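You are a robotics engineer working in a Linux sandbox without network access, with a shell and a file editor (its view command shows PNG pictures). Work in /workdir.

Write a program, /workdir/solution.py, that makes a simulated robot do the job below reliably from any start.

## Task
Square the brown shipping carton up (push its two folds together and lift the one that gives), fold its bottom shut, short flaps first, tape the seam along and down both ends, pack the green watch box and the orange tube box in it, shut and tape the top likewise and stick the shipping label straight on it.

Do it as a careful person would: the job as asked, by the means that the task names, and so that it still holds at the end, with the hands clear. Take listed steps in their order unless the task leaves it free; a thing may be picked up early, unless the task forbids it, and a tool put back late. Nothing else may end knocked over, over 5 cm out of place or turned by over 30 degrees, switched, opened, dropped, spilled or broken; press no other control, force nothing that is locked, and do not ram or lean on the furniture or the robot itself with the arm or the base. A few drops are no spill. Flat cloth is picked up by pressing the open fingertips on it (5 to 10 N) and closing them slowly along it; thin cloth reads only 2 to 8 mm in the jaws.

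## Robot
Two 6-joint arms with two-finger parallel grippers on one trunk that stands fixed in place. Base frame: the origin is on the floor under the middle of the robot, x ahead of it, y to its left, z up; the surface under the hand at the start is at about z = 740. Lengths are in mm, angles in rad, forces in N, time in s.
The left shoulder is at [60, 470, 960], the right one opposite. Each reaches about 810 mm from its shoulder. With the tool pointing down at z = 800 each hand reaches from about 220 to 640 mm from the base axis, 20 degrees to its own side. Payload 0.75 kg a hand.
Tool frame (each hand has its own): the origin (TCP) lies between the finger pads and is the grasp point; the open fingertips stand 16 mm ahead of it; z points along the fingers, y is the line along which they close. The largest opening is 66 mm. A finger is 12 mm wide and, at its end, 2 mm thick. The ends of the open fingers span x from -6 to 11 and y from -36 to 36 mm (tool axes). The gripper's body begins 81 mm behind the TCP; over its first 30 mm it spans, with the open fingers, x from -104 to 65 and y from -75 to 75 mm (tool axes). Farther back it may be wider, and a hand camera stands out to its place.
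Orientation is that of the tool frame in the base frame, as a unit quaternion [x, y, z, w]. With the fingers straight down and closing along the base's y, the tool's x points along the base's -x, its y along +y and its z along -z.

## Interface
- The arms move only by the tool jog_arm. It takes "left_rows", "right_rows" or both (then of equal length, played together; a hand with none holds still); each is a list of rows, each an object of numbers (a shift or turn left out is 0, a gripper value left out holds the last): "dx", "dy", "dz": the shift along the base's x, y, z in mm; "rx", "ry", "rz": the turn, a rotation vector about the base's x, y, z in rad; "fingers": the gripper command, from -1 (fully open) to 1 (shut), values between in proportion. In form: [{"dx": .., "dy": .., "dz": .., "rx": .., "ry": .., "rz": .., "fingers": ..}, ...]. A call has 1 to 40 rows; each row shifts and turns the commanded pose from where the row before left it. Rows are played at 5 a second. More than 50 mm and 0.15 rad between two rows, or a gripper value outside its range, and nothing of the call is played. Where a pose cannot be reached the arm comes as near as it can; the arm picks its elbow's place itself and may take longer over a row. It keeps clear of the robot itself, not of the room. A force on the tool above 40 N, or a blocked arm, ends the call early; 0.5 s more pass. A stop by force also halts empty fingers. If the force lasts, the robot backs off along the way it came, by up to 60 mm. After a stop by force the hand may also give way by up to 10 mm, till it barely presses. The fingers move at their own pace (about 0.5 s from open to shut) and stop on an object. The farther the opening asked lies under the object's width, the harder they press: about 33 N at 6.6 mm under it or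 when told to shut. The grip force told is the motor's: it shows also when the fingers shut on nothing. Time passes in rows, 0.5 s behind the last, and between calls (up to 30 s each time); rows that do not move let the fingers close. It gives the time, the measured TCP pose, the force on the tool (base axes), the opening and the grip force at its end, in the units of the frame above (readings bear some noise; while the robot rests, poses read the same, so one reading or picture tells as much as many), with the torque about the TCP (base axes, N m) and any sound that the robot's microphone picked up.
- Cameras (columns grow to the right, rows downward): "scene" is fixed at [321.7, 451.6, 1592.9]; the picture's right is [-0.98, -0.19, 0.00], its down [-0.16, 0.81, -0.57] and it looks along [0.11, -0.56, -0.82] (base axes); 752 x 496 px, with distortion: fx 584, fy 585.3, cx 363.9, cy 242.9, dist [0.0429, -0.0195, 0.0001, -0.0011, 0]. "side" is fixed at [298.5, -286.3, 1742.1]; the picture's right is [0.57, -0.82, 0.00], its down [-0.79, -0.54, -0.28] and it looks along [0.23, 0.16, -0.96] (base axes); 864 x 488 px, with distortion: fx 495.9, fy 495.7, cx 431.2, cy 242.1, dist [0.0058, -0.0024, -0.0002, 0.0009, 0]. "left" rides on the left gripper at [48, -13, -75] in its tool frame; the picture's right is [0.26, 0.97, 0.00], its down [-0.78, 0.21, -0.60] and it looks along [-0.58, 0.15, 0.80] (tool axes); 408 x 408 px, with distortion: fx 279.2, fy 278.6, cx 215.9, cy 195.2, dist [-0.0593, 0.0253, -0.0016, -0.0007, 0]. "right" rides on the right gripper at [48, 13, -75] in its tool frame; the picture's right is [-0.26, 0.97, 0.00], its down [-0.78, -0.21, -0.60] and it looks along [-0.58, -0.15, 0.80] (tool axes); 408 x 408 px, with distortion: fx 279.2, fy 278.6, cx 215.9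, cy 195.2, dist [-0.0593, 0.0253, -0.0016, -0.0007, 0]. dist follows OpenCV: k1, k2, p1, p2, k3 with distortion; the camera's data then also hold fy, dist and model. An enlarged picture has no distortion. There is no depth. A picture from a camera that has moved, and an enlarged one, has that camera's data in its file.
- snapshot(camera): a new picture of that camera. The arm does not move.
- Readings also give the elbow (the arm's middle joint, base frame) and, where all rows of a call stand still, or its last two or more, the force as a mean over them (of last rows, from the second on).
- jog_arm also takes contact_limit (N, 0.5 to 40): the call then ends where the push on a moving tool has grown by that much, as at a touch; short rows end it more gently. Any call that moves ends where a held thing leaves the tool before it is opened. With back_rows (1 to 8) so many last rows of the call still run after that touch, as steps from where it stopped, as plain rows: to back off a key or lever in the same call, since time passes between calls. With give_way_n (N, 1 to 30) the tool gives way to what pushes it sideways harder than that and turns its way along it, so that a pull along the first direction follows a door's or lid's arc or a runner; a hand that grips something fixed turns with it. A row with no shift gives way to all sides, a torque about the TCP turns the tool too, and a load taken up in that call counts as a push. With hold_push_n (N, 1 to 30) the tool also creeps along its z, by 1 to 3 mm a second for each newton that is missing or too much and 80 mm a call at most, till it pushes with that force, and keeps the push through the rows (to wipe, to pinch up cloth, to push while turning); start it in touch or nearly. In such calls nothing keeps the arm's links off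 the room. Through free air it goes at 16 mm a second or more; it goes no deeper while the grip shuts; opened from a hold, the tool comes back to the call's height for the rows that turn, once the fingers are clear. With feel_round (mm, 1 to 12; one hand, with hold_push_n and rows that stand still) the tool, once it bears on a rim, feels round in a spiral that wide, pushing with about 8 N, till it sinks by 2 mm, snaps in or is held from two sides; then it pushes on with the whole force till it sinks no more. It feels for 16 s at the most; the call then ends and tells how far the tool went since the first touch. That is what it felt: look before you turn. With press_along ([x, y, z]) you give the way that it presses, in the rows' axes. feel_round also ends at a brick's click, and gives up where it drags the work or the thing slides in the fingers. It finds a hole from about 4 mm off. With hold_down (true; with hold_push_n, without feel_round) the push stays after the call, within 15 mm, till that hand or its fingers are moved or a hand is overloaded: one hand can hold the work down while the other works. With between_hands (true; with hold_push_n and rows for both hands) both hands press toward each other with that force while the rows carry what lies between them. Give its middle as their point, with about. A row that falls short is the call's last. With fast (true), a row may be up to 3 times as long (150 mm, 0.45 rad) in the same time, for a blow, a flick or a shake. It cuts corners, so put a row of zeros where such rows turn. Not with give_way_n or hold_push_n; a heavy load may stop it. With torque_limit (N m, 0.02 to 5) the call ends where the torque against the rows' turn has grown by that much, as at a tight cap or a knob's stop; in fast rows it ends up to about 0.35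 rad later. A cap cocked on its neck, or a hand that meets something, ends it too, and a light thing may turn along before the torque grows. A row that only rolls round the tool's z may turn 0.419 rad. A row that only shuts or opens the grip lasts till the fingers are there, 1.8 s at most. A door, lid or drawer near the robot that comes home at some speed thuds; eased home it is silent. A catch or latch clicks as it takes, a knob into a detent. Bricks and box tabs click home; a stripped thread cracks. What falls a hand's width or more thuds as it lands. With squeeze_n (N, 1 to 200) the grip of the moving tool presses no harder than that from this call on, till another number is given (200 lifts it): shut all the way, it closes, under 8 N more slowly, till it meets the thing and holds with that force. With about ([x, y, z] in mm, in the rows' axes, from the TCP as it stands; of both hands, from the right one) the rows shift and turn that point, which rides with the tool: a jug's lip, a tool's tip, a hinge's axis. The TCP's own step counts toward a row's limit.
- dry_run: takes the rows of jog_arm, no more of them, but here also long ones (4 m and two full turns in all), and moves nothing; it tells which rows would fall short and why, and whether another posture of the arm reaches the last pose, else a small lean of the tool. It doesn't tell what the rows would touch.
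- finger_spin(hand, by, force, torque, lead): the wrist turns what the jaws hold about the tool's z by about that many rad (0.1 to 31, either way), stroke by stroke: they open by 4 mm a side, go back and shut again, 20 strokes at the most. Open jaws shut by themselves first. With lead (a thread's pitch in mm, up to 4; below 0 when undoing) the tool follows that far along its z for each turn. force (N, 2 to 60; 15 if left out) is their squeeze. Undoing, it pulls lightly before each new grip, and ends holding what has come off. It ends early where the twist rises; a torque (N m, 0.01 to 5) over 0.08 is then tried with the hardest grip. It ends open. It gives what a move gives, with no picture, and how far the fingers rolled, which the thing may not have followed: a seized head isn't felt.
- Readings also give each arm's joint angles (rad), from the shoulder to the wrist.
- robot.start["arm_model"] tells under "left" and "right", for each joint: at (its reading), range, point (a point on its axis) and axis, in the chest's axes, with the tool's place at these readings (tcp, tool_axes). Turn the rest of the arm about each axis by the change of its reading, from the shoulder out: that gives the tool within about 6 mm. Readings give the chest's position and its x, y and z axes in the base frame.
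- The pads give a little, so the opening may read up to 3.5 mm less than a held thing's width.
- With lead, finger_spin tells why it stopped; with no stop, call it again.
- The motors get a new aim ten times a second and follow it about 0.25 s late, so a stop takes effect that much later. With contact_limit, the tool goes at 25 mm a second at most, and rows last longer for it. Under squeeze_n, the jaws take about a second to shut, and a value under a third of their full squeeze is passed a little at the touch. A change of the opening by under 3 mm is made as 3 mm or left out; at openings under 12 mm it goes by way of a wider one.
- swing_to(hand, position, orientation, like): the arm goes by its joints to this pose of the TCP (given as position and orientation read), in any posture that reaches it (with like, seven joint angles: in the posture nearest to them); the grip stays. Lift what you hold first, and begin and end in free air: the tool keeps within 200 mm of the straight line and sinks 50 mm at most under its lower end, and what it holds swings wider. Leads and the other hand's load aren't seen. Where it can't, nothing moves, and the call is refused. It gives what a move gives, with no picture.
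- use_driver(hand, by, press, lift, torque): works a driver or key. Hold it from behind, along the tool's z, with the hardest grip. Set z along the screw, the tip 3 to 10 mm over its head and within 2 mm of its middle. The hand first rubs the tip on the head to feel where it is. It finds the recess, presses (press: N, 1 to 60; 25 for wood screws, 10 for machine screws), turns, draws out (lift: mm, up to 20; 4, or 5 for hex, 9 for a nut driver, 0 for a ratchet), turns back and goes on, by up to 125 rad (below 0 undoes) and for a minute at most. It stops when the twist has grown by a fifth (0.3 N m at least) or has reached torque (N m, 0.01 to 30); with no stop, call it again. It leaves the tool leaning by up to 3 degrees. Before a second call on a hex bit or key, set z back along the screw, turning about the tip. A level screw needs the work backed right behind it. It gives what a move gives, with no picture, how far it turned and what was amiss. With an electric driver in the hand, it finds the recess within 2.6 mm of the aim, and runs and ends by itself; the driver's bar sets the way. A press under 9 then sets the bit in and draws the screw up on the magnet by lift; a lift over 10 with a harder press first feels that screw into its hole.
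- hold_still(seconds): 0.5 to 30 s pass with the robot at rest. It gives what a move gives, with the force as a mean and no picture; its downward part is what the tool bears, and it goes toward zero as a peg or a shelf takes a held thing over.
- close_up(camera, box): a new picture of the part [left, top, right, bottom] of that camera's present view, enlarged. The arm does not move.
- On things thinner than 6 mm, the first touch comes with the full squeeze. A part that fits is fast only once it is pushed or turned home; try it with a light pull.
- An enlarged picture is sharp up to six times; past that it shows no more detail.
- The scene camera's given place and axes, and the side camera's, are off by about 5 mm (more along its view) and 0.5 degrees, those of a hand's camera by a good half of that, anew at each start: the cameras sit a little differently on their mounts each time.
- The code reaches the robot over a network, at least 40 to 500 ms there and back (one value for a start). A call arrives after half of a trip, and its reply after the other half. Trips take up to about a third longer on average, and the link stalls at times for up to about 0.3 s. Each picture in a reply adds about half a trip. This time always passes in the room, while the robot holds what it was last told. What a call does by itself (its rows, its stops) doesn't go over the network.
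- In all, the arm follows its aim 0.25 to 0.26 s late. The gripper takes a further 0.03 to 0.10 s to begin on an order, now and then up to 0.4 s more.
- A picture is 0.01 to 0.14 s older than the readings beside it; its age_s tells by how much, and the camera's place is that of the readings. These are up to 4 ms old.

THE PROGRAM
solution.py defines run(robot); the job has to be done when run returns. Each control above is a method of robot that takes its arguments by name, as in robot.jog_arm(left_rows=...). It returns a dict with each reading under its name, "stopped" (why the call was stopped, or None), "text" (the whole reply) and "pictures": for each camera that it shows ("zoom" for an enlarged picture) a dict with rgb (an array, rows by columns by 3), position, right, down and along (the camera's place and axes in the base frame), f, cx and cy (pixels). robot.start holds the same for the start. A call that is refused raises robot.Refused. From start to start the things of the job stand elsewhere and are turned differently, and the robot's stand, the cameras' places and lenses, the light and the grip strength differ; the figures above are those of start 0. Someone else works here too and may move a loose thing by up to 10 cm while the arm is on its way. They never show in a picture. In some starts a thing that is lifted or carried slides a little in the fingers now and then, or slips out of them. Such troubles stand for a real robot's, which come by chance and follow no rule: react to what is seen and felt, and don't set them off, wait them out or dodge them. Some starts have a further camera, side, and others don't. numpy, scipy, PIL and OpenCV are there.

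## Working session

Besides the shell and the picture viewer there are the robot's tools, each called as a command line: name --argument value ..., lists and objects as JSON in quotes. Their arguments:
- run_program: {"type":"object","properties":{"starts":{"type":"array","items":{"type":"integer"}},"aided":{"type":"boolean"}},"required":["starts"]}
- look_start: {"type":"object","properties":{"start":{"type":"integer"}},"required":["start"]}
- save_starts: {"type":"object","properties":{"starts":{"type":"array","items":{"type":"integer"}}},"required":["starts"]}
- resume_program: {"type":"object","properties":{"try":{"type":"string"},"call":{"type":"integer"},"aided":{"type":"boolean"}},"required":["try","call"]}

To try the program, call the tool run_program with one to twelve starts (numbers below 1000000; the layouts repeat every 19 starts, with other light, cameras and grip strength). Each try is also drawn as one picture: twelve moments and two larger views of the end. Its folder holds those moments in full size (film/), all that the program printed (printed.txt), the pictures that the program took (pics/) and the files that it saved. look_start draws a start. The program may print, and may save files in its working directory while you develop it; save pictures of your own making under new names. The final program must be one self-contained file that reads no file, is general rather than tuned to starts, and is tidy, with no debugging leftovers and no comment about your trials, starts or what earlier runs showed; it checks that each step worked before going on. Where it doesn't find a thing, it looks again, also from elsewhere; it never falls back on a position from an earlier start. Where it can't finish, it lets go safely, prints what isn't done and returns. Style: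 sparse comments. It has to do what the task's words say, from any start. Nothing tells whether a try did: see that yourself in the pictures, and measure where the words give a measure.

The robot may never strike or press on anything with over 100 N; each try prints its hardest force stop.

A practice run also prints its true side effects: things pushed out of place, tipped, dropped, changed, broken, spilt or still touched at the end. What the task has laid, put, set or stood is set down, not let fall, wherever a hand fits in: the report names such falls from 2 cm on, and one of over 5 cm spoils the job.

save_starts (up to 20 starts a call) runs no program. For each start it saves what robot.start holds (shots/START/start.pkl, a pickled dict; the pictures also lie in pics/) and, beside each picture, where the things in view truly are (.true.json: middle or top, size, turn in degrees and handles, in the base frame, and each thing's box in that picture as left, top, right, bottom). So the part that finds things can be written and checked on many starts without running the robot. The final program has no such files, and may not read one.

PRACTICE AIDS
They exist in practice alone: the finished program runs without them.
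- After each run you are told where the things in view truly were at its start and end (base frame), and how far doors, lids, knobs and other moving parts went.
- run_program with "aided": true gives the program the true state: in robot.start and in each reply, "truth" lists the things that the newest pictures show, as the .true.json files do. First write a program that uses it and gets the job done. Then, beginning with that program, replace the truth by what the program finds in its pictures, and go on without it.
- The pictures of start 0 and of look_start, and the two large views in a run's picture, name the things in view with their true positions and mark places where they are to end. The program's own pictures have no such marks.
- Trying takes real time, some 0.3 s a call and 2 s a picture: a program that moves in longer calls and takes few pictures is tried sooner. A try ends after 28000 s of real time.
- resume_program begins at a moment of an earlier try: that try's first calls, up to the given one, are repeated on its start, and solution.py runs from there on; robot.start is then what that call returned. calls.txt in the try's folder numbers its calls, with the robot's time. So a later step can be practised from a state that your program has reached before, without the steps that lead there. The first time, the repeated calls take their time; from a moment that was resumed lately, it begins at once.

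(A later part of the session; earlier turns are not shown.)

View /workdir/v/a.png

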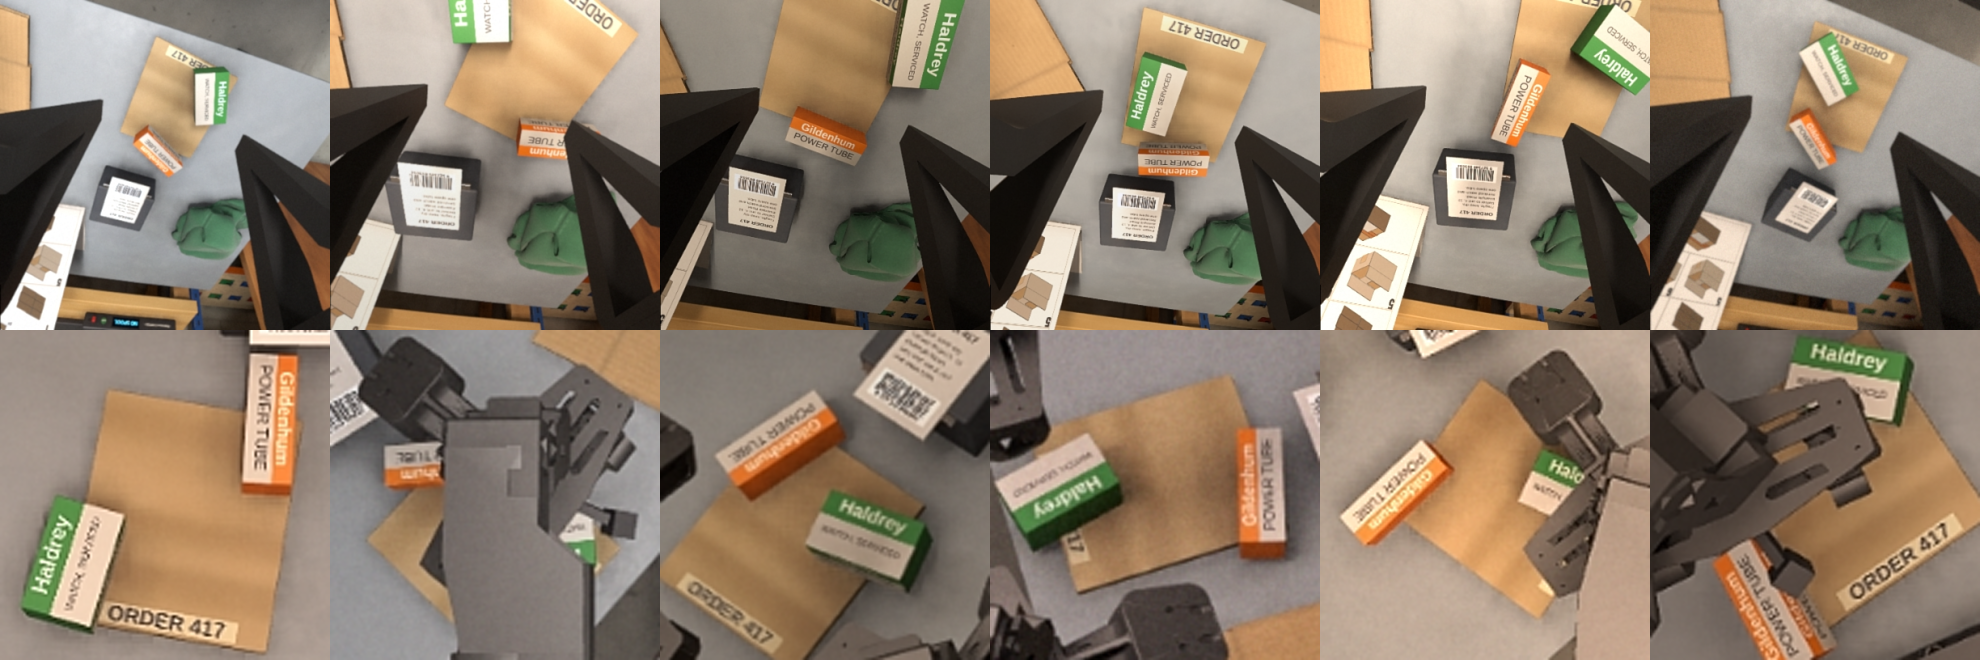

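```bash
cd /workdir; ls; wc -l src/*.py dev/*.py
```

```text
__pycache__
dev
pics
runs
shots
solution.py
src
start0
v
   119 src/00_geometry.py
   291 src/10_motion.py
   130 src/20_body.py
    57 src/25_things.py
   185 src/28_sight.py
   145 src/30_flat.py
    76 src/50_hands.py
   150 src/60_square.py
   112 src/65_shut.py
   110 src/70_tape.py
   152 src/75_pack.py
    69 src/80_label.py
   105 dev/base.py
    70 dev/cal1.py
    37 dev/cal2.py
    33 dev/cal3.py
    17 dev/dry1.py
    15 dev/exp.py
    52 dev/exp_025.py
   125 dev/exp_lib.py
     9 dev/exp_main.py
    12 dev/k1.py
    19 dev/lag1.py
     8 dev/lag2.py
    31 dev/lag3.py
    33 dev/lag4.py
    26 dev/lag5.py
    24 dev/lag6.py
    22 dev/mont.py
    32 dev/off.py
    41 dev/off2.py
    35 dev/scan1.py
    12 dev/scan2.py
    24 dev/scan3.py
    17 dev/scan4.py
    26 dev/scan5.py
    40 dev/sim.py
    18 dev/top.py
    22 dev/vis1.py
   160 dev/xjob.py
   131 dev/xlib.py
  2792 total
```

```bash
cd /workdir; cat src/00_geometry.py src/10_motion.py
```

```text
import copy
import functools
import math
import numpy as np
import cv2
from scipy.ndimage import map_coordinates
from scipy.optimize import least_squares
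from scipy.sparse.csgraph import dijkstra
from scipy.spatial.transform import Rotation

TABLE = 740.0
X, Y, Z = np.eye(3)
HANDS = ('left', 'right')
OPEN, SHUT = -1.0, 1.0
rad = math.radians


class Trouble(Exception):
    pass


def vec(*a):
    return np.array(a, float)


def norm(v):
    return float(np.linalg.norm(v))


def unit(v):
    return np.asarray(v, float) / norm(v)


def rot(v):
    return cv2.Rodrigues(np.asarray(v, float))[0]


def unrot(R):
    return Rotation.from_matrix(R).as_rotvec()


def rot_y(a):
    c, s = math.cos(a), math.sin(a)
    return np.array([[c, 0, s], [0, 1, 0], [-s, 0, c]])


def rot_z(a):
    c, s = math.cos(a), math.sin(a)
    return np.array([[c, -s, 0], [s, c, 0], [0, 0, 1]])


def wrap(a):
    return (a + math.pi) % (2 * math.pi) - math.pi


def frame(z, y):
    """Tool axes with the fingers along z, closing as nearly along y as they can."""
    z = unit(z)
    y = unit(np.asarray(y, float) - z * np.dot(y, z))
    return np.column_stack([np.cross(y, z), y, z])


def pointing(d, pitch):
    return unit(d) * math.cos(rad(pitch)) - Z * math.sin(rad(pitch))


def chisel(d, pitch, flip=1):
    """Tool axes that point along d, pitch degrees down, with one finger above the other."""
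    return frame(pointing(d, pitch), flip * pointing(d, pitch - 90))


def fork(d, pitch, flip=1):
    """Likewise with the fingers side by side; unflipped, the hand's camera is underneath."""
    return frame(pointing(d, pitch), flip * np.cross(Z, unit(d)))


def with_point(tip, P, R):
    """The pose that has this point of the tool at P."""
    return P - R @ tip, R


class Camera:
    def __init__(self, pic):
        self.rgb = pic.get('rgb')
        self.pos = np.array(pic['position'], float)
        u, _, v = np.linalg.svd(np.column_stack([pic['right'], pic['down'], pic['along']]))
        self.R = u @ v
        self.K = np.array([[pic['f'], 0, pic['cx']], [0, pic.get('fy', pic['f']), pic['cy']], [0, 0, 1.0]])
        self.dist = np.array(pic.get('dist', np.zeros(5)), float)

    def at(self, pos, R):
        c = Camera.__new__(Camera)
        c.__dict__.update(self.__dict__, pos=pos, R=R)
        return c

    def project(self, P):
        c = (np.asarray(P, float) - self.pos) @ self.R
        z = np.maximum(c[..., 2], 1e-3)
        x, y = np.clip(c[..., 0] / z, -3, 3), np.clip(c[..., 1] / z, -3, 3)
        k1, k2, p1, p2, k3 = self.dist
        r2 = np.minimum(x * x + y * y, 1.5)
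        s = 1 + r2 * (k1 + r2 * (k2 + r2 * k3))
        u = x * s + 2 * p1 * x * y + p2 * (r2 + 2 * x * x)
        v = y * s + p1 * (r2 + 2 * y * y) + 2 * p2 * x * y
        return np.stack([u * self.K[0, 0] + self.K[0, 2], v * self.K[1, 1] + self.K[1, 2]], -1)

    def rays(self, uv):
        uv = np.asarray(uv, float)
        n = cv2.undistortPoints(uv.reshape(-1, 1, 2), self.K, self.dist).reshape(-1, 2)
        d = np.c_[n, np.ones(len(n))] @ self.R.T
        return (d / np.linalg.norm(d, axis=1, keepdims=True)).reshape(uv.shape[:-1] + (3,))

    def on_level(self, uv, z):
        d = self.rays(uv)
        return self.pos + d * ((z - self.pos[2]) / d[..., 2])[..., None]

    def inside(self, uv, margin=0):
        h, w = self.rgb.shape[:2]
        return (uv.min(-1) >= margin) & (uv[..., 0] <= w - 1 - margin) & (uv[..., 1] <= h - 1 - margin)


class Arm:
    """One arm. Poses are true ones: the readings corrected by err, which the cameras find."""
    UPPER, FORE, HAND = vec(59.55, 0, 300), 300.0, 199.8
    LOW = vec(-3.05, -1.81, 0.035, -3.05, -1.83, -3.05)
    HIGH = vec(3.05, 1.22, 3.10, 3.05, 2.19, 3.05)
    STIFF = vec(80, 480, 400, 65, 85, 15) * 1000  # N mm a rad
    FRICTION = vec(1.7, 10.5, 5, 2.7, 3.3, 2) / 1000

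    def __init__(self, name, start):
        side = 1 if name == 'left' else -1
        self.name = name
        self.shoulder = np.array(start['chest position']) + vec(60, 470 * side, 0)
        self.sign = vec(-side, 1, 1, -side, 1, -side)
        self.err = np.zeros(17)  # joint offsets, base shift, base tilt, camera shift, camera turn
        self.slack = np.zeros(6)
        self.tip = np.zeros(3)  # the point of the tool that presses
        self.held = solids()
        self.weight = 0.0, np.zeros(3)  # of what it holds, and where that bears
        self.read(start)
        self.resync()
        self.mount = None
        if name in start.get('pictures', {}):
            cam = Camera(start['pictures'][name])
            p, R = self.chain(self.q)[:2]
            self.mount = R.T @ (cam.pos - p), R.T @ cam.R

    def read(self, reply):
        n = self.name
        q = np.array(reply[n + '_joint angles'])[[0, 1, 3, 4, 5, 6]]
        self.q = self.joints(np.array(reply[n + '_position']), Rotation.from_quat(reply[n + '_orientation']).as_matrix(), q)[0]
        if abs(self.q - q).max() > 0.02:
            self.q = q
        self.force = np.array(reply[n + '_force'])
        self.opening = reply[n + '_opening']

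    def resync(self):
        self.bias = np.zeros(6)
        self.aim = self.chain(self.q + self.sag(self.q) + self.FRICTION * self.slack)[:2]
        self.goal_q, self.load = self.q.copy(), np.zeros(3)

    def chain(self, q):
        a = q * self.sign
        R = rot_z(a[0]) @ rot_y(a[1])
        elbow = self.shoulder + R @ self.UPPER
        R = R @ rot_y(a[2])
        wrist = elbow + R[:, 2] * self.FORE
        R = R @ rot_z(a[3]) @ rot_y(a[4]) @ rot_z(a[5])
        return wrist + R[:, 2] * self.HAND, R, elbow, wrist

    def sag(self, q):
        p, R, elbow, wrist = self.chain(q)
        out = rot_z(q[0] * self.sign[0])[:, 0]
        hand = p + R @ vec(-15, 0, -100) - wrist
        moment = np.cross(hand, -Z) @ unit(wrist - elbow) * self.sign[3]
        return vec(0, -4 - 0.029 * (wrist - self.shoulder) @ out,
                   5.7 - 0.047 * (wrist - elbow) @ out - 0.033 * hand @ out, -0.067 * moment, 0, 0) / 1000

    def jacobian(self, q, tip):
        points = [p + R @ tip for p, R, _, _ in map(self.chain, q + np.vstack([np.zeros(6), 1e-4 * np.eye(6)]))]
        return (np.array(points[1:]) - points[0]).T / 1e-4

    def joints(self, p, R, near):
        """Joint angles for a pose, nearest to near, and the room left to their limits (rad)."""
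        d = p - R[:, 2] * self.HAND - self.shoulder
        upper, slant = norm(self.UPPER), math.atan2(self.UPPER[0], self.UPPER[2])
        c = (d @ d - upper ** 2 - self.FORE ** 2) / (2 * upper * self.FORE)
        bend = math.acos(min(1, max(-1, c)))
        a0 = math.atan2(d[1], d[0])
        a1 = math.atan2(math.hypot(d[0], d[1]), d[2]) - slant
        a1 -= math.atan2(self.FORE * math.sin(bend), upper + self.FORE * math.cos(bend))
        M = (rot_z(a0) @ rot_y(a1 + bend + slant)).T @ R
        both = [self.sign * vec(a0, a1, bend + slant, math.atan2(s * M[1, 2], s * M[0, 2]),
                                s * math.acos(min(1, max(-1, M[2, 2]))), math.atan2(s * M[2, 1], -s * M[2, 0]))
                for s in (1, -1)]
        q = min((near + wrap(q - near) for q in both), key=lambda q: abs(q - near).sum() + 2 * (q[4] * near[4] < 0))
        return q, min((q - self.LOW).min(), (self.HIGH - q).min(), 2 * (1 - c))

    def place(self, q, err=None):
        e = self.err if err is None else err
        p, R = self.chain(q + e[:6])[:2]
        B = rot([e[9], e[10], 0])
        return B @ (p - self.shoulder) + self.shoulder + e[6:9], B @ R

    def solve(self, p, R, near=None):
        e = self.err
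        B = rot([e[9], e[10], 0]).T
        near = self.goal_q if near is None else near
        q, room = self.joints(B @ (p - self.shoulder - e[6:9]) + self.shoulder, B @ R, near + e[:6])
        q = q - e[:6]
        return q, min(room, (q - self.LOW).min(), (self.HIGH - q).min())

    def trace(self, poses, q):
        """Follows the poses from posture q: the least room to a limit or to a straight wrist (rad), and the last posture."""
        least = 1.0
        for (p0, R0), (p1, R1) in zip(poses[:1] + poses, poses):
            r = unrot(R1 @ R0.T)
            n = math.ceil(max(norm(p1 - p0) / 60, norm(r) / 0.25, 0.5))
            for t in np.arange(1, n + 1) / n:
                q, room = self.solve(p0 + t * (p1 - p0), rot(t * r) @ R0, q)
                least = min(least, room, abs(q[4] + self.err[4]) - 0.25, abs(q[4]) - 0.2)
        return least, q

    def posture(self, poses):
        """The best posture in which to begin these poses, and its room."""
        q = self.solve(*poses[0], vec(0, 0.3, 1.3, 0, 1.2, 0))[0]
        other = self.solve(*poses[0], np.r_[q[:3], wrap(q[3] + math.pi), -q[4], wrap(q[5] + math.pi)])[0]
        tried = [(q, self.trace(poses, q)[0]) for q in (q, other)]
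        return max(tried, key=lambda t: min(t[1], 0.12) - 0.04 * (t[0][4] < 0))

    def camera(self, q, err=None):
        e = self.err if err is None else err
        p, R = self.place(q, e)
        return p + R @ (self.mount[0] + e[11:14]), R @ rot(e[14:17]) @ self.mount[1]

    @property
    def pose(self):
        return self.place(self.q)

    @property
    def goal(self):
        return self.place(self.goal_q)

    @property
    def point(self):
        return self.pose[0] + self.pose[1] @ self.tip

    @property
    def lag(self):
        return self.goal[0] + self.goal[1] @ self.tip - self.point

    def more(self, axes=np.eye(3), most=20):
        """The load that would make up the tip's present lag along these axes."""
        A = np.atleast_2d(axes)
        J = self.jacobian(self.q, self.tip)
        f = self.load + A.T @ A @ np.linalg.inv(J / self.STIFF @ J.T + 0.2 * np.eye(3)) @ A.T @ A @ self.lag
        along = A.T @ A @ f
        return f - along * max(0, 1 - most / max(norm(along), 1e-6))

    def lead(self, q, load):
        strain = sum(f @ self.jacobian(q, at) for f, at in ((load, self.tip), (self.weight[0] * Z, self.weight[1])) if f.any()) / self.STIFF
        return self.sag(q) + self.FRICTION * self.slack + strain

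    def row(self, q, load):
        """The jog row that brings the joints to q, with their sag and friction made up for."""
        self.slack = np.clip(self.slack + (q - self.goal_q) / 0.002, -1, 1)
        self.bias *= math.exp(-abs(q - self.goal_q).max() / 0.5)
        p, R = self.chain(q + self.lead(q, load) + self.bias)[:2]
        d, r = p - self.aim[0], unrot(R @ self.aim[1].T)
        k = min(1, 49 / max(norm(d), 1), 0.147 / max(norm(r), 0.01))
        self.aim = self.aim[0] + k * d, rot(k * r) @ self.aim[1]
        self.goal_q, self.load = q, load
        return dict(zip(('dx', 'dy', 'dz', 'rx', 'ry', 'rz'), map(float, k * np.r_[d, r])))


class Rig:
    def __init__(self, robot):
        self.robot = robot
        self.arms = {h: Arm(h, robot.start) for h in HANDS}
        self.left, self.right = self.arms['left'], self.arms['right']
        self.fixed = {n: Camera(p) for n, p in robot.start.get('pictures', {}).items() if n not in HANDS}
        self.fixed_err = {n: np.zeros(6) for n in self.fixed}

    def heard(self, reply):
        if 'left_position' in reply:
            for arm in self.arms.values():
                arm.read(reply)
        return reply

    def play(self, joints, grips=None, loads=None, ramp=3, **options):
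        """joints: arm -> joint angles row by row; grips: arm -> gripper value; loads: arm -> force to press with."""
        n = max(map(len, joints.values()))
        share = np.minimum(1, np.arange(1, n + 1) / min(n, ramp))[:, None]
        loads = {arm: (loads or {}).get(arm, arm.load) for arm in joints}
        loads = {arm: f if np.ndim(f) == 2 else arm.load + share * (f - arm.load) for arm, f in loads.items()}
        for first in range(0, n, 40):
            rows = {}
            for arm, qs in joints.items():
                grip = np.broadcast_to((grips or {}).get(arm, np.nan), n)
                rows[arm.name + '_rows'] = [
                    dict(arm.row(qs[min(i, len(qs) - 1)], loads[arm][i]), **({} if np.isnan(grip[i]) else {'fingers': float(grip[i])}))
                    for i in range(first, min(n, first + 40))]
            reply = self.heard(self.robot.jog_arm(**rows, **options))
            why = reply['stopped'] or ('out of reach' if 'out of reach' in reply['text'] else None)
            if why:
                for arm in self.arms.values():
                    if arm in joints or 'now the measured' in why:
                        arm.resync()
                return why
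        return None

    def move(self, ways, grips=None, loads=None, step=30, turn=0.1, rest=0, **options):
        """ways: arm -> poses (p, R), joined by straight lines; the arms' lists run in step. A load is one force, or one a pose."""
        at, ends = {arm: arm.goal for arm in ways}, [0]
        joints = {arm: [arm.goal_q] for arm in ways}
        for i in range(max(map(len, ways.values()))):
            legs = {}
            for arm, way in ways.items():
                p, R = (old if new is None else new for old, new in zip(at[arm], way[min(i, len(way) - 1)]))
                legs[arm] = at[arm], p - at[arm][0], unrot(R @ at[arm][1].T)
                at[arm] = np.asarray(p, float), R
            n = max(math.ceil(max(norm(d) / step, norm(r) / turn, 0.01) - 1e-6) for _, d, r in legs.values())
            for arm, ((p, R), d, r) in legs.items():
                for t in np.arange(1, n + 1) / n:
                    q, room = arm.solve(p + t * d, rot(t * r) @ R, joints[arm][-1])
                    if room < 0:
                        raise Trouble('the %s hand cannot reach %s' % (arm.name, np.round(p + t * d)))
                    joints[arm].append(q)
            ends.append(ends[-1] + n)
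        rows = np.arange(1, ends[-1] + rest + 1)
        loads = {arm: f if np.ndim(f) == 1 else np.column_stack([np.interp(rows, ends, c) for c in np.vstack([arm.load, f]).T])
                 for arm, f in (loads or {}).items()}
        return self.play({arm: qs[1:] + qs[-1:] * rest for arm, qs in joints.items()}, grips, loads, **options)

    def go(self, arm, p=None, R=None, grip=None, **options):
        return self.move({arm: [(p, R)]}, None if grip is None else {arm: grip}, **options)

    def shift(self, arm, d, **options):
        return self.go(arm, arm.goal[0] + d, **options)

    def sweep(self, arm, way, grip=None):
        """way: joint angles, joined by straight lines in joint space."""
        grips, joints, q0 = None if grip is None else {arm: grip}, [], arm.goal_q

        def towards(a, b):
            fine = [arm.chain(a + (b - a) * t)[:2] for t in np.linspace(0, 1, 9)]
            n = max(max(norm(v[0] - u[0]) / 38, norm(unrot(v[1] @ u[1].T)) / 0.125) for u, v in zip(fine, fine[1:]))
            n = max(1, math.ceil(max(8 * n, abs(b - a).max() / 0.2)))
            return [a + (b - a) * t for t in np.arange(1, n + 1) / n]

        for q1 in way:
            if q0[4] * q1[4] < 0:
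                straight = q0 + (q1 - q0) * q0[4] / (q0[4] - q1[4])
                bent = vec(0, 0, 0, 0, math.copysign(0.22, q0[4]), 0)
                why = self.play({arm: joints + towards(q0, straight + bent)}, grips) or self.swing(arm, straight - bent)
                if why:
                    return why
                joints, q0 = [], straight - bent
            joints += towards(q0, q1)
            q0 = q1
        return self.play({arm: joints}, grips)

    def swing(self, arm, q):
        """Goes to q by the joints: the only way through the straight wrist."""
        arm.slack = np.clip(arm.slack + (q - arm.goal_q) / 0.002, -1, 1)
        aimed = q + arm.lead(q, arm.load) + arm.bias
        p, R = arm.chain(aimed)[:2]
        reply = self.heard(self.robot.swing_to(hand=arm.name, position=p.tolist(), orientation=Rotation.from_matrix(R).as_quat().tolist(),
                                               like=np.insert(aimed, 2, 0).tolist()))
        arm.aim, arm.goal_q = (p, R), q
        if reply['stopped']:
            arm.resync()
        return reply['stopped']

    def settle(self, *arms, within=1.2, tries=3):
        """In free air: close in on the goal."""
        for _ in range(tries):
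            off = [a for a in arms if norm(a.pose[0] - a.goal[0]) > within]
            if not off:
                break
            goals = {a: [a.goal_q] for a in off}
            for a in off:
                aimed = a.joints(*a.aim, a.q)[0]
                a.bias = aimed - a.q - a.lead(a.q, a.load)
                a.goal_q = a.q.copy()
            self.play(goals)

    def look(self, name):
        """A picture, with its camera at the true place."""
        cam = Camera(self.heard(self.robot.snapshot(camera=name))['pictures'][name])
        if name in HANDS:
            arm = self.arms[name]
            R = cam.R @ arm.mount[1].T
            cam.q = arm.joints(cam.pos - R @ arm.mount[0], R, arm.q)[0]
            return cam.at(*arm.camera(cam.q))
        self.fixed[name] = cam
        return self.corrected(name, cam)

    def corrected(self, name, cam, err=None):
        e = self.fixed_err[name] if err is None else err
        return cam.at(cam.pos + e[:3], rot(e[3:]) @ cam.R)

    def zoom(self, name, P, half):
        """An enlarged picture from a fixed camera of half mm around P."""
        cam = self.corrected(name, self.fixed[name])
        h, w = cam.rgb.shape[:2]
        s = min(half * cam.K[0, 0] / norm(P - cam.pos), h / 2)
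        u, v = np.clip(cam.project(P), s, (w - s, h - s))
        box = [int(u - s), int(v - s), int(u + s), int(v + s)]
        return self.corrected(name, Camera(self.heard(self.robot.close_up(camera=name, box=box))['pictures']['zoom']))
```

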